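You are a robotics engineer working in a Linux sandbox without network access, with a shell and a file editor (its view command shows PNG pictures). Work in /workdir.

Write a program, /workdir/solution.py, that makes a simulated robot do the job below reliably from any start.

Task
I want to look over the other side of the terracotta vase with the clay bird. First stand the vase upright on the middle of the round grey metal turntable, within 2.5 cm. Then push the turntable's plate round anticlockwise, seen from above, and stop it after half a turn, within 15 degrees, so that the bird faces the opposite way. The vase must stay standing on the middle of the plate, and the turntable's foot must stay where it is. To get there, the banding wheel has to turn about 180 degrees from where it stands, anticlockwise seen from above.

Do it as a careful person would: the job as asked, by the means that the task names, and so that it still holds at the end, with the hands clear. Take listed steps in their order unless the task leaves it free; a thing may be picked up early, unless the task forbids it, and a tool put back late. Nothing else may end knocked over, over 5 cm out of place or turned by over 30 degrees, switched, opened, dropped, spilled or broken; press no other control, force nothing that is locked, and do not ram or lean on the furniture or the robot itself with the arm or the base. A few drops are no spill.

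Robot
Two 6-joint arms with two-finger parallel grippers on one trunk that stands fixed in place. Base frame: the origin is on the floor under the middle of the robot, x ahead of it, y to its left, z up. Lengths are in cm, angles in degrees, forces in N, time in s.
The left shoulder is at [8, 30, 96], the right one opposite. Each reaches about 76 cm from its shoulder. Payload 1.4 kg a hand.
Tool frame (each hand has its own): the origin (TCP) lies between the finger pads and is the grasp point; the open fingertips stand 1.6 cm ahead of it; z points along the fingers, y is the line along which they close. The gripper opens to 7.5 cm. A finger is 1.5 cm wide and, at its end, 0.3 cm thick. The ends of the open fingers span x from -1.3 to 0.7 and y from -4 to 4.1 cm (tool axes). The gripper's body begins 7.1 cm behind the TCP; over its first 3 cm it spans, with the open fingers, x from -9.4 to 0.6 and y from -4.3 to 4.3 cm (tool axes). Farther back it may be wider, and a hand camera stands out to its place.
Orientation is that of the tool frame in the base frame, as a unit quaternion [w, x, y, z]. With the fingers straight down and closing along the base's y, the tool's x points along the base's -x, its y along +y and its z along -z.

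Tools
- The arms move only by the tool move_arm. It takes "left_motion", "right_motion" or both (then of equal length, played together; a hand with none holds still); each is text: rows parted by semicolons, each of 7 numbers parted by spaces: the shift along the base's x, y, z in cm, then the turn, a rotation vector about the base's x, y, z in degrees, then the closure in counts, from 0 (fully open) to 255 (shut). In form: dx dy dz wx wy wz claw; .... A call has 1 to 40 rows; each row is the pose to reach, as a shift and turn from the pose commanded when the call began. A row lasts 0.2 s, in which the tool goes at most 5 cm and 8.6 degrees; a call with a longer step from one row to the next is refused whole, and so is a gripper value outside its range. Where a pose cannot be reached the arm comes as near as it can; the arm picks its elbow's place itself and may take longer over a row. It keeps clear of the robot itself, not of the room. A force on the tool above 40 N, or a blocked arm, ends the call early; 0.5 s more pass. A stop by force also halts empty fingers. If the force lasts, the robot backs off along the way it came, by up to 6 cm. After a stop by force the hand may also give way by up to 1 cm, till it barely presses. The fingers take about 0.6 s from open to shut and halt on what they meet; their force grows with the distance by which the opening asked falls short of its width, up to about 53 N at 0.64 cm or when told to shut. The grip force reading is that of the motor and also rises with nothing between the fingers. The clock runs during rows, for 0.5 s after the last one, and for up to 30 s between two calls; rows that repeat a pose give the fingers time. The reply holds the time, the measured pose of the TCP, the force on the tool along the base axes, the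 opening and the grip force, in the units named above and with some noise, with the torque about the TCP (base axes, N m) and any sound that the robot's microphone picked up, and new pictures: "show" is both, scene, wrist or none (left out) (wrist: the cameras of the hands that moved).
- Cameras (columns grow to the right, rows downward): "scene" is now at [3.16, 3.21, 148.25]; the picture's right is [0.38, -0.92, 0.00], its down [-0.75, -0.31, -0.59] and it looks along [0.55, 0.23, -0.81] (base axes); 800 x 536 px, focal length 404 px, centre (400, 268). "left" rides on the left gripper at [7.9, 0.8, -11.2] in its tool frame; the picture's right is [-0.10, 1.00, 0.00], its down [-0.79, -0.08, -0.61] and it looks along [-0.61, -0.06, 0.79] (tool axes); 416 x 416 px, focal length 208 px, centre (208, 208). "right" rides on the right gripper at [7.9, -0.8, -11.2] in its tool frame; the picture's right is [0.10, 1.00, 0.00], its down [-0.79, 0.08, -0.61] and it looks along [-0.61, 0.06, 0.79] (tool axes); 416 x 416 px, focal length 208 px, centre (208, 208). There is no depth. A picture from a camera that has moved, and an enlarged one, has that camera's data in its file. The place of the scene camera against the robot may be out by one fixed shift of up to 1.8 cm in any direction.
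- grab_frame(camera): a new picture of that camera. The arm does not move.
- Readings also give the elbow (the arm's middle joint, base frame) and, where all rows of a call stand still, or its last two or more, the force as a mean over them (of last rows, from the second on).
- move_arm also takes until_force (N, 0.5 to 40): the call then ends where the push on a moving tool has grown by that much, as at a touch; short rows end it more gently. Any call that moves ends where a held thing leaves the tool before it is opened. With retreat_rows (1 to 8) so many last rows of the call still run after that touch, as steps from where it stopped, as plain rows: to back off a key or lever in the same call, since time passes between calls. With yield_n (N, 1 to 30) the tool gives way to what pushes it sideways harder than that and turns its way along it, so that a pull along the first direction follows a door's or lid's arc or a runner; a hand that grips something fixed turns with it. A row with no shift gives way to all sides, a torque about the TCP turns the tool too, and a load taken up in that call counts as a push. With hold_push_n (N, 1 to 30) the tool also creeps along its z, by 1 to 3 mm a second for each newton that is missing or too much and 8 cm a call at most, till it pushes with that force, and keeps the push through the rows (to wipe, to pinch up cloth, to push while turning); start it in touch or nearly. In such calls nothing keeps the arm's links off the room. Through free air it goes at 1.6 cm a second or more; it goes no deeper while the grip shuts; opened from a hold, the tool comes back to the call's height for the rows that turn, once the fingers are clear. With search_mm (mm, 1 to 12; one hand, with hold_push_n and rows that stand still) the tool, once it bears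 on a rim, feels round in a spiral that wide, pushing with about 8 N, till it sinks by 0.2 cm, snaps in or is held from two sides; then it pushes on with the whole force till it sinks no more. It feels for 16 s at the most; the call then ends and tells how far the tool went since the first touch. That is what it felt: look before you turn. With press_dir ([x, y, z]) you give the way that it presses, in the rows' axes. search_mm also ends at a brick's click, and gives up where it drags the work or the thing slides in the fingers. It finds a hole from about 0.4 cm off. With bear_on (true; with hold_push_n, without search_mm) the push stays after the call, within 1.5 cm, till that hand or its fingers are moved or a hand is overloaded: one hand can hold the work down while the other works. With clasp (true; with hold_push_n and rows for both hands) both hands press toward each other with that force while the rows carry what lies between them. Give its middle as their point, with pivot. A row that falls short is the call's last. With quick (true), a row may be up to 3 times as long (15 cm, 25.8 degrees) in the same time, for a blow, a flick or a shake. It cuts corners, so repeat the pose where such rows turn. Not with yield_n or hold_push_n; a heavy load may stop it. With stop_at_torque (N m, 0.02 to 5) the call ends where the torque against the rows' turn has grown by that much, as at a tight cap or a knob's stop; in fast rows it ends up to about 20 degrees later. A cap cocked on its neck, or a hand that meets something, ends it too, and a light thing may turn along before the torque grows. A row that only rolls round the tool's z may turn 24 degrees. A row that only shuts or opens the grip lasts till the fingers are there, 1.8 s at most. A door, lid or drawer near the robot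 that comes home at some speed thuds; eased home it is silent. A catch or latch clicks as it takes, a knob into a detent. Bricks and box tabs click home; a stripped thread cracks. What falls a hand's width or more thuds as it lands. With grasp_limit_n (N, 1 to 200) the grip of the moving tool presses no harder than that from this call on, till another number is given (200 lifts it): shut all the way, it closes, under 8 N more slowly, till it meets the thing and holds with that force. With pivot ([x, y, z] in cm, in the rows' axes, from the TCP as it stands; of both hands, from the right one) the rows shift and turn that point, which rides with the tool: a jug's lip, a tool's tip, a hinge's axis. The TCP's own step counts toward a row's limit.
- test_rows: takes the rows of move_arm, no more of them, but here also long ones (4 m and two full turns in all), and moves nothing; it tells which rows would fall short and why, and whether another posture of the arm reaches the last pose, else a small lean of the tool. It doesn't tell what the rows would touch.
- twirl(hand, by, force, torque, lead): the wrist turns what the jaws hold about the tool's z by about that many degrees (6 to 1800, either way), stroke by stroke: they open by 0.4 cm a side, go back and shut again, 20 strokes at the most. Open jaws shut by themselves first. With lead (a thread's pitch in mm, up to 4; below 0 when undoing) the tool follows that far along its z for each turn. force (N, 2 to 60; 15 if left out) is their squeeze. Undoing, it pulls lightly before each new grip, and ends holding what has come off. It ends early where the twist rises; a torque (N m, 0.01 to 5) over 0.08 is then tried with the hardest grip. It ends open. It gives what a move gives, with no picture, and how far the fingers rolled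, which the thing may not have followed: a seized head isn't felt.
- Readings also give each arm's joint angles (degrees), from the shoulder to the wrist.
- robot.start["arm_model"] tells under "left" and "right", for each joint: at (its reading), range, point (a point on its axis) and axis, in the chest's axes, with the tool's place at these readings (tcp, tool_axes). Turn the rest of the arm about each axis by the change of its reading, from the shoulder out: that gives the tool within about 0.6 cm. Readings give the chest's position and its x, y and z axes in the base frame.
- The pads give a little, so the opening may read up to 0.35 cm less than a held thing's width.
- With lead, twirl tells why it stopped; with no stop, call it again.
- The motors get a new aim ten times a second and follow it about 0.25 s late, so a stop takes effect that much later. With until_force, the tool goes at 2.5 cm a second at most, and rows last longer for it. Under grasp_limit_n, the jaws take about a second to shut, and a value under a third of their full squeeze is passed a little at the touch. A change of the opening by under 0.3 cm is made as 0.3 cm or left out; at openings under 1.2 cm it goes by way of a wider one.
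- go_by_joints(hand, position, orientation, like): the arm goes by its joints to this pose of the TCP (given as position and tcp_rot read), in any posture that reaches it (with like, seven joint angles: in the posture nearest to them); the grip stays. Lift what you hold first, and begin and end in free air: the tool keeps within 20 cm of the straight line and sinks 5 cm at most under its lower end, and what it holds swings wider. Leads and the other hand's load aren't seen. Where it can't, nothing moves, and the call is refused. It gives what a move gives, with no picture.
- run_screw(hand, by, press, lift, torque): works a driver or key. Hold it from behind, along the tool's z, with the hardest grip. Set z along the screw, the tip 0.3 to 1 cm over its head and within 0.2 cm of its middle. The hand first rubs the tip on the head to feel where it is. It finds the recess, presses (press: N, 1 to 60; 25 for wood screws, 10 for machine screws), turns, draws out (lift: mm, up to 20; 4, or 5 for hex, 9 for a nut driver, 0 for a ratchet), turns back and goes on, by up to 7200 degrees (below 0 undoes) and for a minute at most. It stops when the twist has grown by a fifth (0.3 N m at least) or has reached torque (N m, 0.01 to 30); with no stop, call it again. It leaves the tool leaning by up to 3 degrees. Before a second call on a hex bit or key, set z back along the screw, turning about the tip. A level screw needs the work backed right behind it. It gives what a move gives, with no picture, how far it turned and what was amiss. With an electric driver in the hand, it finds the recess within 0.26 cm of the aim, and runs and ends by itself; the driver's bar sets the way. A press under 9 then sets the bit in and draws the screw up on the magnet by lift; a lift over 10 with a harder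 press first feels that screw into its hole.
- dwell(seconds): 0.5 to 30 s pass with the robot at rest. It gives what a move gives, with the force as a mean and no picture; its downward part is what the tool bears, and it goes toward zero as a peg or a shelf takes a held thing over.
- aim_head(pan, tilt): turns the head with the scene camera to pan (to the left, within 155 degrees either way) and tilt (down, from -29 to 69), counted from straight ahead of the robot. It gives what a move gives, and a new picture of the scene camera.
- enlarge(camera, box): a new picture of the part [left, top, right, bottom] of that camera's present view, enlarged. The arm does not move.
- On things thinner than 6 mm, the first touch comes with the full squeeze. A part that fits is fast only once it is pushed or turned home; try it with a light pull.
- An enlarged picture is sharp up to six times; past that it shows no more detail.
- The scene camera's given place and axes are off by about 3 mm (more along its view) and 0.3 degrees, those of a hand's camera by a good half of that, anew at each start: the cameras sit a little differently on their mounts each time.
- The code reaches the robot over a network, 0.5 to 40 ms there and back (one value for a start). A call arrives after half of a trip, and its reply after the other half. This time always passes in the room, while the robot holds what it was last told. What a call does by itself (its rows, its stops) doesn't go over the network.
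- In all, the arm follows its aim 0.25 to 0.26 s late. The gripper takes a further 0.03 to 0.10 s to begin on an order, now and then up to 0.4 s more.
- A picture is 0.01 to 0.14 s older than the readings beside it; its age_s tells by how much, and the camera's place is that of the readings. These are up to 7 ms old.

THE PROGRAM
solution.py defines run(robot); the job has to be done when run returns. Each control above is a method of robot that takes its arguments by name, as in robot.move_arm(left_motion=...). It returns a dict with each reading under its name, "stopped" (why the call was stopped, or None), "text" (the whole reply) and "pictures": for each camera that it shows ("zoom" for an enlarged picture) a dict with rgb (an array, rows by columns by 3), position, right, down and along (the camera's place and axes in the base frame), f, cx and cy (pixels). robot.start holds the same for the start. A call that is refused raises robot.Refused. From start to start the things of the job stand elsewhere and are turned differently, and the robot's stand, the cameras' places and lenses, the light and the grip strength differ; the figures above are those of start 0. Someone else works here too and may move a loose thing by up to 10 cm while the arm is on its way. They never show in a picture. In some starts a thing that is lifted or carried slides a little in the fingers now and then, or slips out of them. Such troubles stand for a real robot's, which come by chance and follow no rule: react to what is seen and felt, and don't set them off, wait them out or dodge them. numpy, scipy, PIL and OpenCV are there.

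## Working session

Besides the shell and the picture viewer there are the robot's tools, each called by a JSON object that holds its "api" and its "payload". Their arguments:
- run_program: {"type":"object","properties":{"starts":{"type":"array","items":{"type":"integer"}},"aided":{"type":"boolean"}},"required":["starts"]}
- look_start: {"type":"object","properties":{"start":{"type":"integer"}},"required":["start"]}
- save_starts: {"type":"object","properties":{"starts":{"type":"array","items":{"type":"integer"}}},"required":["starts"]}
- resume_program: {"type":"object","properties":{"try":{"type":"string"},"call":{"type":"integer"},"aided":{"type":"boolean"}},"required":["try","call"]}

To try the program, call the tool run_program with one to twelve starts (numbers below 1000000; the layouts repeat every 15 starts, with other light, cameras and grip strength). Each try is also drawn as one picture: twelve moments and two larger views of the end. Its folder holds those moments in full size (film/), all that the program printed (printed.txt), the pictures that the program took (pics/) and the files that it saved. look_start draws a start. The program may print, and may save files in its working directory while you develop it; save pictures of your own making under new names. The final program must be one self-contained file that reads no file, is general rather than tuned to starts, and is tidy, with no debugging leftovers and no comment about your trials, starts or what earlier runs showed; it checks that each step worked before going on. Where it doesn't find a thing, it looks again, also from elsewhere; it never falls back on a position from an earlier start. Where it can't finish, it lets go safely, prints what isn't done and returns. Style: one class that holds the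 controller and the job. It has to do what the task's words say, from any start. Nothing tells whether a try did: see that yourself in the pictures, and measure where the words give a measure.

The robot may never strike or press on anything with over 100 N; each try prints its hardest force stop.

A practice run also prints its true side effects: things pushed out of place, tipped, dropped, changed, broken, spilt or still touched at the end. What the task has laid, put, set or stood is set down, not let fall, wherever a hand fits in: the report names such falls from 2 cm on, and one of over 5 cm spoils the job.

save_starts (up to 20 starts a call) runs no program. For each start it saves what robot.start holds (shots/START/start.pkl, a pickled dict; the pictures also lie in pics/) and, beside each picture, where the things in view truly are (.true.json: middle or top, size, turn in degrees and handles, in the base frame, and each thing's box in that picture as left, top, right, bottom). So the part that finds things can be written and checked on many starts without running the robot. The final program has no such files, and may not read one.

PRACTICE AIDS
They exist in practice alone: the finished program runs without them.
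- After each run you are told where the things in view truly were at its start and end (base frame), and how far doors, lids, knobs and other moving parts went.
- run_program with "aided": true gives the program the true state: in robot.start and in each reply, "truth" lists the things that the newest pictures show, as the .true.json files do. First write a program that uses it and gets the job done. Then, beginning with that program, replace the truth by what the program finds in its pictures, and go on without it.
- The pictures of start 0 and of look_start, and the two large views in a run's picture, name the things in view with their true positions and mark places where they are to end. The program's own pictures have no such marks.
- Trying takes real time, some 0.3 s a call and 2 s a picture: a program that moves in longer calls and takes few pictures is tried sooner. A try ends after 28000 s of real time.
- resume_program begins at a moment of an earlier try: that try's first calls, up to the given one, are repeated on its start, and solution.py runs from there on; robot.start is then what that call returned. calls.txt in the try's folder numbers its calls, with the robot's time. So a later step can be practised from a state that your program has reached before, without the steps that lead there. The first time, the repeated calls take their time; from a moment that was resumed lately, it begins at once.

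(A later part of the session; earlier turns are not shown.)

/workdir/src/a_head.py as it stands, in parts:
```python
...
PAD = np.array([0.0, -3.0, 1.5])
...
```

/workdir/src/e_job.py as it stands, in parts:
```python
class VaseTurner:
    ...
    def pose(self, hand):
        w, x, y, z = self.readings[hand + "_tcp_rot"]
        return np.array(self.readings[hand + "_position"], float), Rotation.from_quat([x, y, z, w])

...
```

```bash
cd /workdir && cat src/a_head.py && cat src/e_job.py
```

```text
"""Stand the bird vase on the banding wheel and push the wheel's plate half a turn round.

Lengths are in cm, angles in degrees and forces in N. The scene camera finds the vase, the
plate and the plate's turn. The arms are soft and their readings rough, so each hand goes the
last of its way by its own camera, and the sag under a load is allowed for in the commands.
"""
import cv2
import numpy as np
from scipy.interpolate import CubicSpline
from scipy.spatial.transform import Rotation

UP = np.array([0.0, 0.0, 1.0])
LEVEL_PLANE = np.eye(3)[:2]

# The part of a table top that the arms can work on: its middle, and how far it spans each way.
WORK_MIDDLE = np.array([50.0, 12.0, 76.0])
WORK_SPAN = 36.0

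# The vase: (radius, height) along its outline, from under the foot to the top of the lip.
VASE_PROFILE = np.array([
    (2.30, 0.00), (2.67, 0.15), (3.17, 0.50), (3.67, 1.04), (4.07, 1.96), (4.32, 3.19),
    (4.38, 5.00), (4.37, 7.00), (4.35, 9.00), (4.24, 11.00), (4.10, 12.01), (3.76, 12.96),
    (3.03, 13.76), (2.25, 14.37), (1.81, 15.00), (1.72, 15.70), (2.00, 16.44), (2.50, 16.94),
    (2.84, 17.14), (2.97, 17.32), (2.86, 17.49), (2.60, 17.55)])
LIP_HEIGHT = 17.3

# The wheel: the rings cut into its plate, and the two spots of paint that show its turn.
PLATE_HEIGHT = 8.25
PLATE_RADIUS = 9.0
RING_RADII = np.array([1.6, 3.2, 4.8, 6.4, 8.0])
BLUE_RADIUS, ORANGE_RADIUS, ORANGE_LEAD = 5.4, 6.65, -137.0

# The arms: joint stiffness in N cm per radian, and poses that leave the scene camera's view free.
JOINT_STIFFNESS = np.array([8000.0, 8000.0, 8000.0, 8000.0, 1000.0, 1000.0, 1000.0])
REST = {"left": ([33.0, 42.0, 106.0], (20.0, 30.0, 0.0)),
        "right": ([33.0, -34.0, 99.0], (0.0, 55.0, -90.0))}
HEAD_POSES = [(10.0, 52.0), (30.0, 55.0), (-12.0, 55.0), (10.0, 66.0), (10.0, 40.0)]
OPEN, SHUT, AJAR = 0, 255, 51

# The left hand pinches the vase's lip, with the lip's middle at GRIP in the tool's frame.
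GRIP = np.array([-1.5, 0.0, -0.8])
GRIP_FORCE = 25.0
STAND_OFF = 11.0
VASE_WEIGHT = 4.8
UNREAD_SAG = 0.5
CLEARANCE = 2.5

# The right hand pushes the plate with the pad of its upper finger, at PAD in the tool's frame.
PAD = np.array([0.0, -3.0, 1.5])
PUSH_RADIUS = 7.5
PUSH_FORCE = 3.0
LONGEST_STROKE = 66.0

# What counts as done: the vase's distance from the middle, and the turn that is still missing.
CENTRED = 1.8
TURNED = 4.5


class VaseTurner:
    """The controller and the job. A step that has not worked raises RuntimeError."""

    def __init__(self, robot):
        self.robot = robot
        self.readings = robot.start
        self.scene = robot.start["pictures"]["scene"]
        self.arms = {hand: arm_in_base(robot.start, hand) for hand in REST}
        self.commands = {hand: self.pose(hand) for hand in REST}
        self.aims = {hand: (*self.pose(hand), 0.0) for hand in REST}
        self.claws = {hand: OPEN for hand in REST}
        self.plate = None
        self.spot_zero = None
        self.turned = 0.0
        self.goal = None
        self.hang = None

    # Moving

    def pose(self, hand):
        w, x, y, z = self.readings[hand + "_tcp_rot"]
        return np.array(self.readings[hand + "_position"], float), Rotation.from_quat([x, y, z, w])

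    def play(self, hand, aims):
        """Take a hand through aims of (position, rotation, load), one to a row."""
        for first in range(0, len(aims), 40):
            part = aims[first:first + 40]
            poses = [allow_for_sag(self.arms[hand], *aim) for aim in part]
            origin, facing = self.commands[hand]
            rows = [[*(place - origin), *(turn * facing.inv()).as_rotvec(degrees=True)]
                    for place, turn in poses]
            motion = "; ".join(" ".join(f"{value:.3f}" for value in row) + f" {self.claws[hand]}"
                               for row in rows)
            self.readings = self.robot.move_arm(**{hand + "_motion": motion},
                                                grasp_limit_n=GRIP_FORCE)
            if self.readings["stopped"]:
                self.commands[hand], self.aims[hand] = self.pose(hand), (*self.pose(hand), 0.0)
                raise RuntimeError(f"the {hand} arm was stopped ({self.readings['stopped']})")
            self.commands[hand], self.aims[hand] = poses[-1], part[-1]

    def shift(self, hand, offset, rotation=None, load=None, step=1.2):
        """Move a hand in a straight line, starting and ending gently."""
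        position, facing, borne = self.aims[hand]
        turn = np.zeros(3) if rotation is None else (rotation * facing.inv()).as_rotvec()
        gain = 0.0 if load is None else load - borne
        rows = int(max(length(offset) / step, np.degrees(length(turn)) / 5.5, abs(gain) / 0.6)) + 1
        times = np.r_[np.arange(1, rows + 1) / rows, 1.0]
        self.play(hand, [(position + part * offset, Rotation.from_rotvec(part * turn) * facing,
                          borne + part * gain) for part in times ** 2 * (3.0 - 2.0 * times)])

    def travel(self, hand, position, rotation):
        """Move an empty hand by a way that stays as high as its higher end."""
        offset = position - self.aims[hand][0]
        if offset[2] > 0.0:
            self.shift(hand, offset[2] * UP, step=3.0)
        self.shift(hand, level(offset), rotation, step=3.0)
        if offset[2] < 0.0:
            self.shift(hand, offset[2] * UP, step=2.0)

    def bear(self, hand, load):
        """Take up a load or put it off on the spot; a negative load presses down."""
        self.shift(hand, np.zeros(3), load=load)

    def set_claw(self, hand, closure):
        self.claws[hand] = closure
        self.play(hand, [self.aims[hand]] * 5)

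    def rest(self, hand):
        position, angles = REST[hand]
        if length(position - self.aims[hand][0]) > 0.1:
            self.travel(hand, np.array(position), hand_rotation(*angles))

    def raise_hands(self):
        """Bring the hands straight up from the table and out of the scene camera's view."""
        for hand, height in (("left", 101.0), ("right", 97.0)):
            rise = max(height - self.aims[hand][0][2], 0.0)
            self.shift(hand, rise * UP, hand_rotation(0.0, 65.0), step=3.0)
            self.rest(hand)

    # Looking

    def close_up(self, foot):
        """An enlarged scene picture of what stands at a place, or None if that is out of view."""
        middle = foot + 6.0 * UP
        pixel = np.array(project(self.scene, middle))
        size = self.scene["rgb"].shape[1::-1]
        if np.any(pixel < 0.0) or np.any(pixel > size):
            return None
        half = 14.0 * self.scene["f"] / ((middle - self.scene["position"]) @ self.scene["along"])
        box = np.clip([pixel - half, pixel + half], 0, size).astype(int).ravel().tolist()
        return self.robot.enlarge(camera="scene", box=box)["pictures"]["zoom"]

    def overviews(self):
        """Scene pictures from one head pose after another."""
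        for pan, tilt in HEAD_POSES:
            self.readings = self.robot.aim_head(pan=pan, tilt=tilt)
            self.scene = self.readings["pictures"]["scene"]
            yield self.scene

    def plate_guesses(self):
        if self.plate is not None:
            yield self.plate
        for overview in self.overviews():
            yield search_rings(overview, WORK_MIDDLE + PLATE_HEIGHT * UP, WORK_SPAN)

    def find_plate(self):
        """Measure anew where the plate is, and return the picture that shows it."""
        for guess in self.plate_guesses():
            picture = self.close_up(guess)
            if picture is None:
                continue
            middle, share = fit_rings(picture, search_rings(picture, guess, 3.0))
            if share > 0.38:
                moved = self.plate is None or length(middle - self.plate) > 1.2
                self.plate = middle
                if moved:
                    LOG("plate at", middle, share)
                    self.spot_zero = None
                    self.measure_turn(picture)
                return picture
        raise RuntimeError("the turntable was not found")

    def measure_turn(self, picture):
        """Correct the reckoned turn by the plate's spots; tell whether one of them was seen."""
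        spot = spot_bearing(picture, self.plate)
        if spot is None:
            return False
        if self.spot_zero is None:
            self.spot_zero = spot - self.turned
        self.turned += wrap(spot - self.spot_zero - self.turned)
        return True

    def find_vase(self):
        """The foot of the vase on the table."""
        table = level(WORK_MIDDLE) + (self.plate[2] - PLATE_HEIGHT) * UP
        for overview in self.overviews():
            guess, _ = search_vase(overview, terracotta(overview), table, UP, WORK_SPAN)
            picture = self.close_up(guess)
            foot = None if picture is None else standing_vase(picture, guess, 3.0)
            if foot is not None:
                return foot
        raise RuntimeError("the vase was not found")

    def sight_vase(self, hand, foot):
        """The vase's foot and axis as a hand's camera sees them, near where they are expected."""
        picture = self.robot.grab_frame(camera=hand)["pictures"][hand]
        foot, axis, share = nearby_vase(picture, foot)
        LOG("sight", hand, foot, np.degrees(axis[:2]), share)
        if share < 0.48:
            raise RuntimeError(f"the vase is not where the {hand} hand expects it")
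        return foot, axis

    def sight_lip(self, ahead=0.0):
        """Where the left camera sees the lip, and how far that is off a point ahead of the grip."""
        position, rotation = self.pose("left")
        expected = position + rotation.apply(GRIP + [0.0, 0.0, ahead])
        foot, axis = self.sight_vase("left", expected - LIP_HEIGHT * UP)
        lip = foot + LIP_HEIGHT * axis
        LOG("lip in tool", ahead, rotation.inv().apply(lip - expected))
        return lip, lip - expected

    def sight_over_plate(self, foot):
        """The held vase's foot and axis from its lower part, which the hand leaves in view."""
        foot, axis, share = best_vase(self.find_plate(), [(foot, UP)], 8.0, (0.3, 8.0), top=11.0)
        LOG("down", foot - self.plate, np.degrees(axis[:2]), share)
        return (foot, axis) if share > 0.35 else None

    # Standing the vase on the plate

    def holding(self):
        return self.claws["left"] == SHUT and 2.5 < self.readings["left_finger_gap"] < 6.8

    def grip_rotation(self, foot):
        """An orientation of the left hand that serves both for taking and for placing the vase."""
        arm = self.arms["left"]
        azimuth = bearing(unit(level(np.array([foot, self.plate]) - arm["point"][0])).sum(axis=0))
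        height = self.plate[2] + 7.0
        stations = [(foot, 0.0), (foot, STAND_OFF), (level(foot) + height * UP, 0.0),
                    (level(self.plate) + height * UP, 0.0)]
        for swing in (0.0, -20.0, 20.0, -40.0):
            for pitch in (30.0, 38.0, 22.0):
                rotation = hand_rotation(azimuth + swing, pitch)
                if all(joint_angles(arm, grip_position(place, rotation, ahead), rotation)[1]
                       for place, ahead in stations):
                    LOG("grip", azimuth, swing, pitch)
                    return rotation
        raise RuntimeError("the vase or the turntable is out of reach")

    def line_up(self, ahead, tolerance, limit):
        """Correct the left hand till the lip lies straight ahead of its grip, at a distance."""
        for allowed in tolerance * np.linspace(1.0, 1.8, 7):
            _, error = self.sight_lip(ahead)
            if length(error) > limit:
                raise RuntimeError("the vase has moved")
            across = error @ self.pose("left")[1].apply([0.0, 1.0, 0.0])
            if abs(across) < allowed and length(error) < 2.0 * allowed:
                return
            self.shift("left", error)
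        raise RuntimeError("the fingers did not line up with the vase's lip")

    def grasp(self):
        """Go in from the stand-off by stages, and pinch the lip."""
        forward = self.aims["left"][1].apply([0.0, 0.0, 1.0])
        self.line_up(STAND_OFF, 0.8, 6.0)
        self.shift("left", (STAND_OFF - 5.0) * forward)
        self.line_up(5.0, 0.3, 3.0)
        self.shift("left", 5.0 * forward)
        self.line_up(0.0, 0.3, 2.5)
        self.set_claw("left", SHUT)
        if not self.holding():
            raise RuntimeError("the fingers did not close on the vase")

    def held_lip(self):
        if not self.holding():
            raise RuntimeError("the vase has slipped out of the fingers")
        return self.sight_lip()[0]

    def lift(self, foot):
        """Lift the vase from where it stands till it clears the plate; return where its foot is."""
        lip = self.held_lip()
        self.bear("left", VASE_WEIGHT)
        rise = np.zeros(3)
        for _ in range(4):
            lack = self.plate[2] + CLEARANCE - foot[2] - rise[2]
            if lack < 0.7:
                return foot + rise
            self.shift("left", lack * UP, step=0.9)
            rise = self.held_lip() - lip - UNREAD_SAG * UP
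        raise RuntimeError("the vase did not come up")

    def carry(self, foot):
        """Bring the lifted vase upright over the middle of the plate; return where its foot is."""
        self.find_plate()
        lip, axis = self.held_lip(), UP
        for _ in range(6):
            righting = Rotation.from_rotvec(np.cross(axis, UP))
            arm = self.aims["left"][0] - foot
            self.shift("left", level(self.plate - foot) + righting.apply(arm) - arm,
                       righting * self.aims["left"][1])
            before, lip = lip, self.held_lip()
            foot = foot + lip - before
            foot, axis = self.sight_over_plate(foot) or (foot, UP)
            if lean(axis) < 2.5:
                axis = UP
                if length(level(foot - self.plate)) < 0.7:
                    break
        return foot

    def set_down(self, foot):
        """Lower the vase till the plate bears it; return where its foot is."""
        self.shift("left", (self.plate[2] - foot[2]) * UP, step=0.4)
        self.bear("left", 0.0)
        if self.pose("left")[0][2] < self.aims["left"][0][2] - 2.0:
            raise RuntimeError("the plate did not take the vase's weight")
        foot = level(foot) + self.plate[2] * UP
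        return (self.sight_over_plate(foot) or (foot, UP))[0]

    def put_back(self, position, rotation):
        """Stand the held vase where it was taken from."""
        self.bear("left", VASE_WEIGHT)
        self.shift("left", CLEARANCE * UP)
        self.shift("left", level(position - self.aims["left"][0]), rotation)
        self.shift("left", position - self.aims["left"][0], step=0.6)
        self.bear("left", 0.0)

    def release(self):
        """Open the fingers and centre them on the lip, so that they leave without brushing it."""
        self.set_claw("left", OPEN)
        across = self.aims["left"][1].apply([0.0, 1.0, 0.0])
        for _ in range(3):
            error = self.sight_lip()[1] @ across
            if abs(error) < 0.45:
                break
            self.shift("left", error * across + 0.5 * UP)

    def withdraw(self):
        if self.claws["left"] != OPEN:
            self.set_claw("left", OPEN)
        self.shift("left", 7.0 * UP)
        self.rest("left")

    def stand_vase(self, foot):
        rotation = self.grip_rotation(foot)
        self.travel("left", grip_position(foot, rotation, STAND_OFF), rotation)
        self.grasp()
        self.taken_at = self.aims["left"][:2]
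        for _ in range(3):
            foot = self.set_down(self.carry(self.lift(foot)))
            if length(level(foot - self.plate)) < CENTRED:
                self.release()
                return
        raise RuntimeError("the vase did not come down on the middle of the plate")

    # Turning the plate

    def stroke(self, foot, angle):
        """Lay a finger's pad on the plate and push it round by an angle."""
        near = bearing(self.arms["right"]["point"][0] - self.plate)
        rotation = hand_rotation(near + 180.0, 55.0, -90.0)
        lookout = self.plate + 13.0 * heading(near) + 15.0 * UP - rotation.apply(PAD)
        self.claws["right"] = AJAR
        self.travel("right", lookout, rotation)
        seen, axis = self.sight_vase("right", foot)
        pad = self.pad()
        middle = pad + Rotation.from_rotvec(np.cross(axis, UP)).apply(seen - pad) + self.plate - foot
        LOG("middle", middle - self.plate)
        outward = heading(near + angle * np.linspace(-0.5, 0.5, int(abs(angle) / 3.0) + 3))
        arc = middle + (PUSH_RADIUS + 0.4 * (foot - self.plate) @ outward[0]) * outward
        self.shift("right", arc[0] + 4.0 * UP - pad, step=2.0)
        self.shift("right", arc[0] + 2.0 * UP - self.pad())
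        self.shift("right", arc[0] - self.pad(), step=0.5)
        self.bear("right", -PUSH_FORCE)
        LOG("pad", self.pad() - arc[0])
        SNAP(self)
        offset = self.aims["right"][0] - arc[0]
        self.play("right", [(place + offset, rotation, -PUSH_FORCE) for place in arc[1:]])
        self.turned += angle
        SNAP(self)
        self.bear("right", 0.0)
        self.shift("right", 3.0 * UP, step=0.7)
        self.shift("right", lookout - self.aims["right"][0], step=2.0)

    def next_step(self):
        """Look at the wheel and do what is due; tell whether the job was found done."""
        picture = self.find_plate()
        measured = self.measure_turn(picture)
        foot = standing_vase(picture, self.plate, 7.0)
        if foot is None or length(foot - self.plate) > CENTRED:
            self.stand_vase(self.find_vase() if foot is None else foot)
            return False
        if self.goal is None:
            self.goal = 180.0 + np.clip(0.5 * self.turned, -7.0, 7.0)
        missing = self.goal - self.turned
        LOG("remaining", missing, measured, foot - self.plate)
        if abs(missing) > TURNED:
            self.stroke(foot, np.clip(missing, -LONGEST_STROKE, LONGEST_STROKE))
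            return False
        return True

    def clear_hands(self):
        if self.holding():
            self.put_back(*self.taken_at)
        if length(REST["left"][0] - self.aims["left"][0]) > 0.1:
            self.withdraw()
        self.rest("right")

    def run(self):
        self.raise_hands()
        for _ in range(16):
            try:
                if self.next_step():
                    return
            except RuntimeError as trouble:
                print(str(trouble)[:80])
                LOG("SETBACK", trouble)
            self.clear_hands()


def run(robot):
    VaseTurner(robot).run()
```

```bash
cd /workdir && cat src/c_vase.py src/d_arm.py; cat dev/build.sh; cat dev/wrap.py
```

```text
def terracotta(picture):
    """How much each pixel has the vase's colour, from 0 to 1."""
    red, green, blue = blur(picture["rgb"], 0.8).transpose(2, 0, 1)
    return (np.clip(((red - green) / (red + 10.0) - 0.1) / 0.2, 0.0, 1.0)
            * np.clip(((red - blue) / (red + 10.0) - 0.2) / 0.45, 0.0, 1.0))


def sight_axes(picture, feet, axis):
    """Axes of a vase at each foot, the first across the line of sight and the last its own."""
    across = unit(np.cross(axis, feet - picture["position"]))
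    return np.stack([across, np.cross(axis, across), np.broadcast_to(axis, across.shape)], axis=-2)


def vase_outline(picture, foot, axis, top=np.inf):
    """Points of the vase's outline in a picture, up to a height, and their outward normals."""
    run = np.r_[0.0, np.cumsum(length(np.diff(VASE_PROFILE, axis=0)))]
    curve = CubicSpline(run, VASE_PROFILE)
    ticks = np.linspace(0.0, run[-1], 160)
    radius, height = curve(ticks).T[..., None, None]
    widening, rise = unit(curve(ticks, 1)).T[..., None, None]
    outward = heading(np.arange(0.0, 360.0, 3.0)) @ sight_axes(picture, foot, axis)
    points = foot + height * axis + radius * outward
    normals = rise * outward - widening * axis
    facing = np.sum(normals * (points - picture["position"]), axis=-1) < 0.0
    edge = (facing != np.roll(facing, 1, axis=1)) | (facing != np.r_[facing[:1], facing[:-1]])
    shape = np.zeros(picture["rgb"].shape[:2], np.float32)
    for ring in np.clip(np.stack(project(picture, points), axis=-1), -3000, 3000):
        cv2.fillConvexPoly(shape, np.round(ring).astype(np.int32), 1.0)
    shape = cv2.morphologyEx(shape, cv2.MORPH_CLOSE, np.ones((5, 5)))
    edge &= np.nan_to_num(sample(picture, shape, points + 0.35 * normals)) < 0.5
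    edge &= height[..., 0] < top
    return points[edge], normals[edge]


def search_vase(picture, colour, foot, axis, span, plane=LEVEL_PLANE, top=np.inf):
    """The foot, shifted by up to span in a plane, that fits the colours best, and its score."""
    best = 0.0
    for step in (1.0, 0.35):
        points, normals = (part[::5] for part in vase_outline(picture, foot, axis, top))
        if len(points) == 0:
            break
        ticks = step * np.arange(-(span // step), span // step + 1)
        feet = foot + np.stack(np.meshgrid(ticks, ticks), axis=-1).reshape(-1, 2) @ plane
        turns = sight_axes(picture, foot, axis).T @ sight_axes(picture, feet, axis)
        inner, outer = (sample(picture, colour, feet[:, None] + (points - foot + side) @ turns)
                        for side in (-step * normals, step * normals))
        in_view = np.maximum(np.isfinite(inner - outer).sum(axis=1), 0.6 * len(points))
        score = np.nansum(inner - outer, axis=1) / in_view
        foot, best, span = feet[score.argmax()], score.max(), 2.2
    return foot, best


def edge_offsets(picture, colour, points, normals, width):
    """How far along each normal the vase's edge is seen, and whether one is seen there at all."""
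    steps = np.arange(-width - 0.3, width + 0.31, 0.03)
    probes = points[:, None] + normals[:, None] * steps[:, None]
    tone = np.sqrt(sample(picture, blur(picture["rgb"], 0.8), probes) + 10.0)
    clay = sample(picture, colour, probes)
    sharpness = length(tone[:, 12:-8] - tone[:, 8:-12])
    strength = np.nan_to_num(sharpness * (0.3 + clay[:, :-20]) * (1.1 - clay[:, 20:]))
    return steps[10:-10][strength.argmax(axis=1)], strength.max(axis=1) > 0.5


def fit_vase(picture, colour, foot, axis, give, top=np.inf):
    """The vase's foot and axis fitted to its outline, and the share of the outline that is seen.

    give tells how far the foot's height and the axis' direction may be expected to be off.
    """
    stiffness = np.diag(0.5 / np.r_[3.0, 3.0, give[0], np.radians([give[1]] * 3)])
    total = np.zeros(6)
    for width in (0.9, 0.6, 0.3, 0.3):
        points, normals = vase_outline(picture, foot, axis, top)
        if len(points) == 0:
            return foot, axis, 0.0
        miss, seen = edge_offsets(picture, colour, points, normals, width)
        design = np.column_stack([normals, np.cross(points - foot, normals)])
        change = np.zeros(6)
        for spread in width * np.array([1.0, 0.5, 0.3, 0.3]):
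            weight = seen / (1.0 + ((miss - design @ change) / spread) ** 2)
            change = np.linalg.lstsq(np.r_[design * weight[:, None], stiffness],
                                     np.r_[miss * weight, -stiffness @ total], rcond=None)[0]
        total += change
        foot, axis = foot + change[:3], Rotation.from_rotvec(change[3:]).apply(axis)
    in_view = max(np.isfinite(sample(picture, colour, points[None])).sum(), 0.5 * len(points))
    return foot, axis, np.sum(seen & (np.abs(miss - design @ change) < 0.1)) / in_view


def best_vase(picture, guesses, span, give, plane=LEVEL_PLANE, top=np.inf):
    """The best of the fits that begin with a search round each guess of (foot, axis)."""
    colour = terracotta(picture)
    fits = []
    for foot, axis in guesses:
        start, _ = search_vase(picture, colour, foot, axis, span, plane, top)
        fits.append(fit_vase(picture, colour, start, axis, give, top))
    return max(fits, key=lambda fit: fit[2])


def standing_vase(picture, near, span):
    """The vase's foot if a picture shows the vase upright on the level of a place near it."""
    foot, _, share = best_vase(picture, [(near, UP)], span, (0.01, 0.01))
    LOG("standing", foot, share)
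    return foot if share > 0.5 else None


def nearby_vase(picture, foot, axis=UP):
    """The fit of the vase in a hand camera's picture, begun from several distances."""
    sight = unit(foot + 12.0 * axis - picture["position"])
    across = sight_axes(picture, foot, axis)[0]
    guesses = [(foot + farther * sight, axis) for farther in np.arange(-4.5, 4.6, 1.5)]
    return best_vase(picture, guesses, 5.0, (3.0, 8.0), [across, np.cross(sight, across)])


def hand_rotation(azimuth, pitch, roll=0.0):
    """The tool's orientation when its fingers point along a bearing, pitch degrees downwards."""
    return Rotation.from_euler("ZYZ", [azimuth, 90.0 + pitch, roll], degrees=True)


def arm_in_base(start, hand):
    """An arm's model in the base frame."""
    arm = {key: np.array(start["arm_model"][hand][key], float)
           for key in ("at", "range", "point", "axis", "tcp", "tool_axes")}
    for key in ("point", "axis", "tcp", "tool_axes"):
        arm[key] = arm[key] @ start["chest axes"]
    for key in ("point", "tcp"):
        arm[key] += start["chest position"]
    return arm


def tool_pose(arm, angles):
    """The tool's position and orientation at these joint angles, and their rates per radian."""
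    turn, shift, axes, points = np.eye(3), np.zeros(3), [], []
    joints = Rotation.from_rotvec(arm["axis"] * (angles - arm["at"])[:, None], degrees=True)
    for joint, axis, point in zip(joints.as_matrix(), arm["axis"], arm["point"]):
        axes.append(turn @ axis)
        points.append(turn @ point + shift)
        turn, shift = turn @ joint, shift + turn @ (point - joint @ point)
    position = turn @ arm["tcp"] + shift
    rates = np.hstack([np.cross(axes, position - points), axes]).T
    return position, Rotation.from_matrix(turn @ arm["tool_axes"].T), rates


def joint_angles(arm, position, rotation):
    """The joint angles that come nearest to a pose, and whether they reach it."""
    angles = arm["at"]
    weight = np.repeat([1.0, 30.0], 3)
    for _ in range(30):
        place, turn, rates = tool_pose(arm, angles)
        miss = weight * np.r_[position - place, (rotation * turn.inv()).as_rotvec()]
        if length(miss) < 0.02:
            return angles, True
        change = np.degrees(np.linalg.lstsq(rates * weight[:, None], miss, rcond=0.01)[0])
        angles = np.clip(angles + change / max(1.0, length(change) / 30.0), *arm["range"].T)
    return angles, False


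def allow_for_sag(arm, position, rotation, load):
    """The pose to command so that the tool stands at this one with a load pulling it down."""
    if load == 0.0:
        return position, rotation
    angles, _ = joint_angles(arm, position, rotation)
    place, turn, rates = tool_pose(arm, angles)
    raised, turned, _ = tool_pose(arm, angles + np.degrees(load * rates[2] / JOINT_STIFFNESS))
    return position + raised - place, turned * turn.inv() * rotation


def grip_position(foot, rotation, ahead):
    """Where the tool is when the lip of a standing vase lies a distance ahead of the grip."""
    return foot + LIP_HEIGHT * UP - rotation.apply(GRIP + [0.0, 0.0, ahead])


#!/bin/bash
# build.sh dev|snap|final
cd /workdir
if [ "$1" = final ]; then cat src/*.py | grep -v -E '^\s*(LOG|SNAP)\(' > solution.py
else (cat src/*.py dev/wrap.py; [ "$1" = snap ] && echo "DO_SNAP=True" || echo "DO_SNAP=False"; [ -n "$2" ] && cat $2) > solution.py; fi
python -c "import ast;ast.parse(open('solution.py').read())"


import pickle, sys, traceback
np.set_printoptions(precision=2, suppress=True, linewidth=220)
_F = []; _L = []; _T = {}
def LOG(*a):
    print('   ', *['%.2f' % x if isinstance(x, float) else x for x in a], file=_F[0], flush=True)
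def SNAP(s):
    if DO_SNAP:
        s.close_up(s.plate); s.robot.grab_frame(camera='right')
class _Proxy:
    def __init__(s, robot):
        s.r = robot; s.start = robot.start; s.Refused = robot.Refused; s.state = robot.start; s.job = None
        s.note('start', {}, robot.start, 'start')
    def note(s, name, kw, r, tag):
        if 'clock' in r: s.state = r
        for t in r.get('truth', []): _T[t['name']] = t
        _L.append(dict(r, tag=tag, T=dict(_T), kw=kw, state={k: v for k, v in s.state.items() if k not in ('pictures', 'truth')}))
        v = _T.get('bird vase'); w = _T.get('banding wheel plate'); o = [len(_L) - 1, tag]
        if name == 'move_arm':
            h = 'left' if 'left_motion' in kw else 'right'
            o += ['t%.0f' % r['clock'], h[0], np.array(r[h + '_position']), 'Fz', r[h + '_contact_force'][2], 'gap', r[h + '_finger_gap']]
            if r['stopped']: o += ['STOP', r['stopped']]
            o += [l for l in r['text'].split('\n') if 'sound' in l.lower() or 'heard' in l.lower()]
        if v and w: o += ['| v', np.array([*v['centre'][:2], v['foot_top_z'][0]]) - w['top'], 'yaw', v.get('yaw'), 'tilt', v.get('tilt'), 'w', _T.get('banding wheel', {}).get('now')]
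        if name == 'move_arm': print(*o, file=_F[0], flush=True)
        return r
    def __getattr__(s, name):
        def call(**kw):
            tag = '.'.join([f.name for f in traceback.extract_stack() if hasattr(VaseTurner, f.name) and f.name not in ('run', 'play', '__init__')][-3:])
            return s.note(name, kw, getattr(s.r, name)(**kw), tag)
        return call
_run = run
def run(robot):
    _F[:] = [open('log.txt', 'w')]; _L.clear(); _T.clear()
    try: _run(_Proxy(robot))
    except Exception: print(traceback.format_exc()[-400:]); LOG(traceback.format_exc())
    finally: pickle.dump(_L, open('log.pkl', 'wb')); _F[0].close()
```

```bash
cd /workdir && cat src/b_vision.py; cat dev/lib.py dev/summ.py dev/strokes.py dev/lg.sh dev/sh.py; ls runs | tail -15
```

```text
def heading(degrees):
    """Level unit vectors at these bearings."""
    angle = np.radians(degrees)
    return np.stack([np.cos(angle), np.sin(angle), np.zeros_like(angle)], axis=-1)


def bearing(vector):
    return np.degrees(np.arctan2(vector[1], vector[0]))


def wrap(degrees):
    return (degrees + 180.0) % 360.0 - 180.0


def length(vector):
    return np.linalg.norm(vector, axis=-1)


def unit(vector):
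    return vector / length(vector)[..., None]


def level(vector):
    return vector * (1.0 - UP)


def lean(axis):
    """How far an axis stands off the vertical."""
    return np.degrees(np.arccos(np.clip(axis[2], -1.0, 1.0)))


def project(picture, points):
    """Columns and rows of points in a picture; those behind the camera fall far outside it."""
    offset = points - picture["position"]
    scale = picture["f"] / np.maximum(offset @ picture["along"], 1e-3)
    return (picture["cx"] - 0.5 + scale * (offset @ picture["right"]),
            picture["cy"] - 0.5 + scale * (offset @ picture["down"]))


def sample(picture, image, points):
    """The image's values at a table (n, m, 3) of points, NaN outside the picture."""
    columns, rows = (np.clip(a, -9, 9999).astype(np.float32) for a in project(picture, points))
    return cv2.remap(image, columns, rows, cv2.INTER_LINEAR, borderValue=(np.nan,) * 3)


def blur(image, sigma):
    return cv2.GaussianBlur(image.astype(np.float32), (0, 0), sigma)


def dark_lines(picture):
    """How much darker each pixel is than its close surroundings."""
    grey = np.log(picture["rgb"].mean(axis=2) + 10.0)
    return blur(grey, 1.8) - blur(grey, 0.7)


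def search_rings(picture, around, span):
    """The place within span of a point that looks most like the middle of the plate's rings."""
    eye = picture["position"]
    pixel = length(around - eye) / picture["f"]
    cell = max(0.1, 0.7 * pixel)
    ticks = np.arange(-span - PLATE_RADIUS, span + PLATE_RADIUS, cell)
    grid = around + np.stack(np.meshgrid(ticks, ticks, [0.0]), axis=-1)[:, :, 0]
    lines = blur(np.clip(dark_lines(picture) * pixel / 0.003, 0.0, 1.0), 0.4 * cell / pixel)
    lines = np.nan_to_num(sample(picture, lines, grid))
    half = int(1.2 * PLATE_RADIUS / cell)
    radius = cell * np.hypot(*np.mgrid[-half:half + 1, -half:half + 1])
    best, middle = -np.inf, None
    for scale in np.arange(0.86, 1.15, 0.1 * cell):
        miss = np.abs(radius[..., None] - scale * RING_RADII).min(axis=-1)
        inside = radius < scale * (RING_RADII[-1] + 0.5)
        pattern = np.exp(-0.5 * (miss / cell) ** 2)
        pattern = (pattern - pattern[inside].mean()) * inside
        match = cv2.filter2D(lines, -1, pattern / np.abs(pattern).sum(),
                             borderType=cv2.BORDER_CONSTANT)
        if match.max() > best:
            best = match.max()
            middle = eye + (grid.reshape(-1, 3)[match.argmax()] - eye) / scale
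    return middle


def fit_rings(picture, middle):
    """The plate's middle from its rings, and the share of the outer rings that is seen."""
    lines = dark_lines(picture)
    outward = np.tile(heading(np.arange(0.0, 360.0, 3.0)), (3, 1))
    radii = np.repeat(RING_RADII[-3:], 120)
    for width in (0.45, 0.3, 0.3):
        steps = np.linspace(-width, width, 61)
        points = middle + outward[:, None] * (radii[:, None] + steps)[..., None]
        miss = steps[np.nan_to_num(sample(picture, lines, points)).argmax(axis=1)]
        design = np.column_stack([outward[:, :2], radii])
        change = np.zeros(3)
        for spread in (0.3, 0.15, 0.08, 0.04, 0.03):
            weight = 1.0 / (1.0 + ((miss - design @ change) / spread) ** 2)
            change = np.linalg.lstsq(design * weight[:, None], miss * weight, rcond=None)[0]
        eye = picture["position"]
        middle = eye + (middle + level(change) - eye) / (1.0 + change[2])
    return middle, np.mean(np.abs(miss - design @ change) < 0.04)


def spot_contrast(picture, tint, middle, radius, bearings):
    """By how much each point of a circle on the plate outdoes all its surroundings in a tint."""
    centres = middle + radius * heading(bearings)[:, None]
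    halo = sample(picture, tint, centres + 0.5 * heading(np.arange(0.0, 360.0, 30.0)))
    contrast = sample(picture, tint, centres)[:, 0] - halo.max(axis=1)
    return np.maximum(np.nan_to_num(contrast), 0.0)


def spot_bearing(picture, middle):
    """The bearing of the blue spot from the plate's middle, told by either spot, or None."""
    red, green, blue = np.log(blur(picture["rgb"], 1.5) + 15.0).transpose(2, 0, 1)
    bearings = np.arange(0.0, 360.0, 0.5)
    score = (spot_contrast(picture, blue - red, middle, BLUE_RADIUS, bearings)
             + spot_contrast(picture, red - blue, middle, ORANGE_RADIUS, bearings + ORANGE_LEAD))
    best = bearings[score.argmax()]
    rival = score[np.abs(wrap(bearings - best)) > 8.0].max()
    return best if score.max() > max(0.15, 2.0 * rival) else None


import pickle,json,time,glob,sys
exec(''.join(open(f).read() for f in sorted(glob.glob('/workdir/src/[a-d]_*.py'))))
np.set_printoptions(precision=2,suppress=True,linewidth=200)
from PIL import Image, ImageDraw
def draw(p,foot,axis,label=''):
    im=p['rgb'].copy(); P,N=vase_outline(p,foot,axis)
    miss,seen=edge_offsets(p,terracotta(p),P,N,.3)
    for u,v,ok in zip(*project(p,P),seen&(abs(miss)<.1)):
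        if 0<=u<im.shape[1]-1 and 0<=v<im.shape[0]-1: cv2.circle(im,(int(round(u)),int(round(v))),int(im.shape[1]>500),(0,255,0) if ok else (255,0,255),-1)
    im=Image.fromarray(im); ImageDraw.Draw(im).text((2,2),label,fill=(0,0,255)); return im
def show(ims,cols,sc=1):
    w=int(max(i.width for i in ims)*sc);h=int(max(i.height for i in ims)*sc)
    M=Image.new('RGB',(w*cols,h*((len(ims)+cols-1)//cols)))
    for k,i in enumerate(ims):
        s=min(w/i.width,h/i.height); M.paste(i.resize((int(i.width*s),int(i.height*s)),Image.LANCZOS),((k%cols)*w,(k//cols)*h))
    M.save('/tmp/v.png')
def tfoot(e):
    V=e['T']['bird vase']; return np.array([*V['centre'][:2],V['foot_top_z'][0]])
def tpose(e,h):
    q=e['state'][h+'_tcp_rot']; return np.array(e['state'][h+'_position']),Rotation.from_quat([*q[1:],q[0]]).as_matrix()
def LOG(*a): pass
import sys,re,pickle,numpy as np
for d in sys.argv[1:]:
    L=pickle.load(open(d+'/log.pkl','rb')); V=[e for e in L if 'bird vase' in e['T'] and 'banding wheel' in e['T']]
    txt=open(d+'/log.txt').read(); o=[d[5:]]
    if V:
        y0=V[0]['T']['bird vase']['yaw']; wr=lambda a:(a+180)%360-180
        for k,e in enumerate(V):
            if 'left_motion' in e['kw'] and re.search('set_down|release|withdraw.shift',e['tag']):
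                v=e['T']['bird vase']; o.append('%s:y%d,t%d,w%d'%(re.search('set_down|release|withdraw',e['tag'])[0][0],wr(v['yaw']-y0),v['tilt'],e['T']['banding wheel']['now']))
            if k:
                for n,key in (('bird vase','centre'),('banding wheel','centre')):
                    dd=np.linalg.norm(np.array(e['T'][n][key])-V[k-1]['T'][n][key])
                    if dd>1.5 and (n!='bird vase' or not re.search('lift|carry|set_down|stroke',e['tag'])): o.append('MOVED %s %.1f@%s'%(n[:4],dd,e['tag']))
        T=V[-1]['T']; o.append('| off %.1f w%.0f y%d'%(np.linalg.norm(np.array(T['bird vase']['centre'][:2])-T['banding wheel']['centre'][:2]),T['banding wheel']['now'],(T['bird vase']['yaw']-y0)%360))
    o.append('rem '+' '.join('%d'%float(x) for x in re.findall(r'remaining (\S+)',txt)))
    for k in ('sight left','sight right','down'): o.append('%.2f'%min([float(x) for x in re.findall(k+r' .* (\S+)\n',txt)]+[9]))
    print(*o)
import sys,re
for d in sys.argv[1:]:
    o=d[-10:]
    for l in open(d+'/log.txt'):
        l=re.sub(r' +',' ',l.strip()).replace('[ ','[')
        if l.startswith('remaining'): o+='\n  rem '+l.split()[1][:-1]
        if l.startswith('sight right'): o+=' sh '+l.split()[-1]
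        if l.startswith('middle'): o+=' '+l[7:]+' w'
        if l.startswith('no spot'): o+=' NOSPOT'
        m=re.match(r'\d+ \S*stroke\S* .* w (\S+)',l)
        if m and 'travel' not in l: o+=' %d'%float(m[1])
    print(o)
#!/bin/bash
grep -v -E '^\s+(File|~|\^|self\.|raise|_run|Vase|try)|^\s*$|raise_hands|rest\.travel' runs/$1/log.txt | sed -E 's/stand_vase\.//; s/turn_plate\.//; s/\.shift//; s/ +/ /g; s/\[ /[/g' | cut -c1-170
# usage: sh.py rundir cols scale idx...   (entries of log.pkl)
import sys,pickle,os
from PIL import Image, ImageDraw
if os.path.exists('/tmp/v.png'): os.remove('/tmp/v.png')
L=pickle.load(open(sys.argv[1]+'/log.pkl','rb')); cols,sc=int(sys.argv[2]),float(sys.argv[3])
idx=[int(a) for a in sys.argv[4:]] or range(1,len(L))
ims=[(f"{i} {L[i]['tag']} {k}",Image.fromarray(v['rgb'])) for i in idx for k,v in L[i]['pictures'].items()]
w=int(max(i.width for _,i in ims)*sc);h=int(max(i.height for _,i in ims)*sc)
M=Image.new('RGB',(w*cols,h*((len(ims)+cols-1)//cols)))
for k,(f,i) in enumerate(ims):
    s=min(w/i.width,h/i.height); i=i.resize((int(i.width*s),int(i.height*s)),Image.LANCZOS)
    ImageDraw.Draw(i).text((2,2),f,fill=(255,0,255)); M.paste(i,((k%cols)*w,(k//cols)*h))
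M.save('/tmp/v.png')
012_start37
012_start42
013_start12
013_start5
013_start7
014_start29
014_start39
014_start45
014_start46
014_start47
014_start48
014_start49
014_start51
014_start53
014_start55
```

```bash
cd /workdir && python - <<'E'
s=open('src/e_job.py').read()
s=s.replace('''    def stroke(self, foot, angle):''','''    def pad(self):
        position, rotation = self.pose("right")
        return position + rotation.apply(PAD)

    def stroke(self, foot, angle):''')
s=s.replace("self.hang = None","self.taken_at = None")
open('src/e_job.py','w').write(s)
E
dev/build.sh dev
```

```text
(no output)
```

{"api": "run_program", "payload": {"starts": [45], "aided": true}}

```text
start 45: the program ran to its end; ended at 131 s after 85 calls; force stops 0; side effects: none; picture: runs/015_start45/film.png
truly, at the start (base frame, cm): bird vase middle [49.1, 28.3, 84.0], turned 146.0 degrees; banding wheel plate top [46.8, -1.1, 83.5], turned -51.0 degrees; banding wheel middle [46.8, -1.1, 82.9], turned to -0.0 degrees (shut 0.0, open 360.0); clay ball middle [38.2, 37.7, 76.5]; banding wheel stand middle [46.8, -1.1, 78.2], turned -51.0 degrees; right table drawer middle [67.3, -23.1, 66.9], slid to 0.0 (shut 0.0, open 25.0); clay tub lid middle [60.5, 57.9, 80.4], turned -41.0 degrees; rolled clay beak middle [68.1, 10.6, 76.0]; clay tub middle [60.5, 57.9, 77.9], turned -41.0 degrees; round rolling board middle [69.9, 12.5, 75.5], turned -51.0 degrees; small round clay cutter middle [16.4, 64.4, 76.3], turned -51.0 degrees; needle tool middle [78.1, -7.1, 75.8], turned 45.0 degrees; kingfisher sketch middle [78.8, 45.8, 75.3], its own corners [[66.1, 43.7, 75.3], [76.5, 33.2, 75.3], [91.5, 47.8, 75.3], [81.2, 58.4, 75.3]], 100% lying open
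truly, at the end (base frame, cm): bird vase middle [46.2, -1.5, 92.2], turned -31.0 degrees; banding wheel middle [46.8, -1.1, 82.9], turned to 182.2 degrees (shut 0.0, open 360.0); clay ball middle [38.2, 37.7, 76.5]; clay tub lid middle [60.5, 57.9, 80.4], turned -41.0 degrees; small round clay cutter middle [16.4, 64.4, 76.3], turned -51.0 degrees; fan rotor middle [46.0, 79.7, 101.8], turned to 0.0 degrees (shut 0.0, open 180.0); clay tub middle [60.5, 57.9, 77.9], turned -41.0 degrees; banding wheel stand middle [46.8, -1.1, 78.2], turned -51.0 degrees; large round clay cutter middle [23.3, 73.3, 76.3], turned -51.0 degrees
truly, parts that move: banding wheel turns from 0 (shut) to 360 (open) degrees: -0 at the start, -6.4 to 183.1 on the way, 182.2 at the end; right table drawer slides from 0 (shut) to 250 (open) mm: 0 at the start, 0 to 0 on the way, 0 at the end; fan rotor turns from 0 (shut) to 180 (open) degrees: 0 at the start, 0 to 0 on the way, 0 at the end
```

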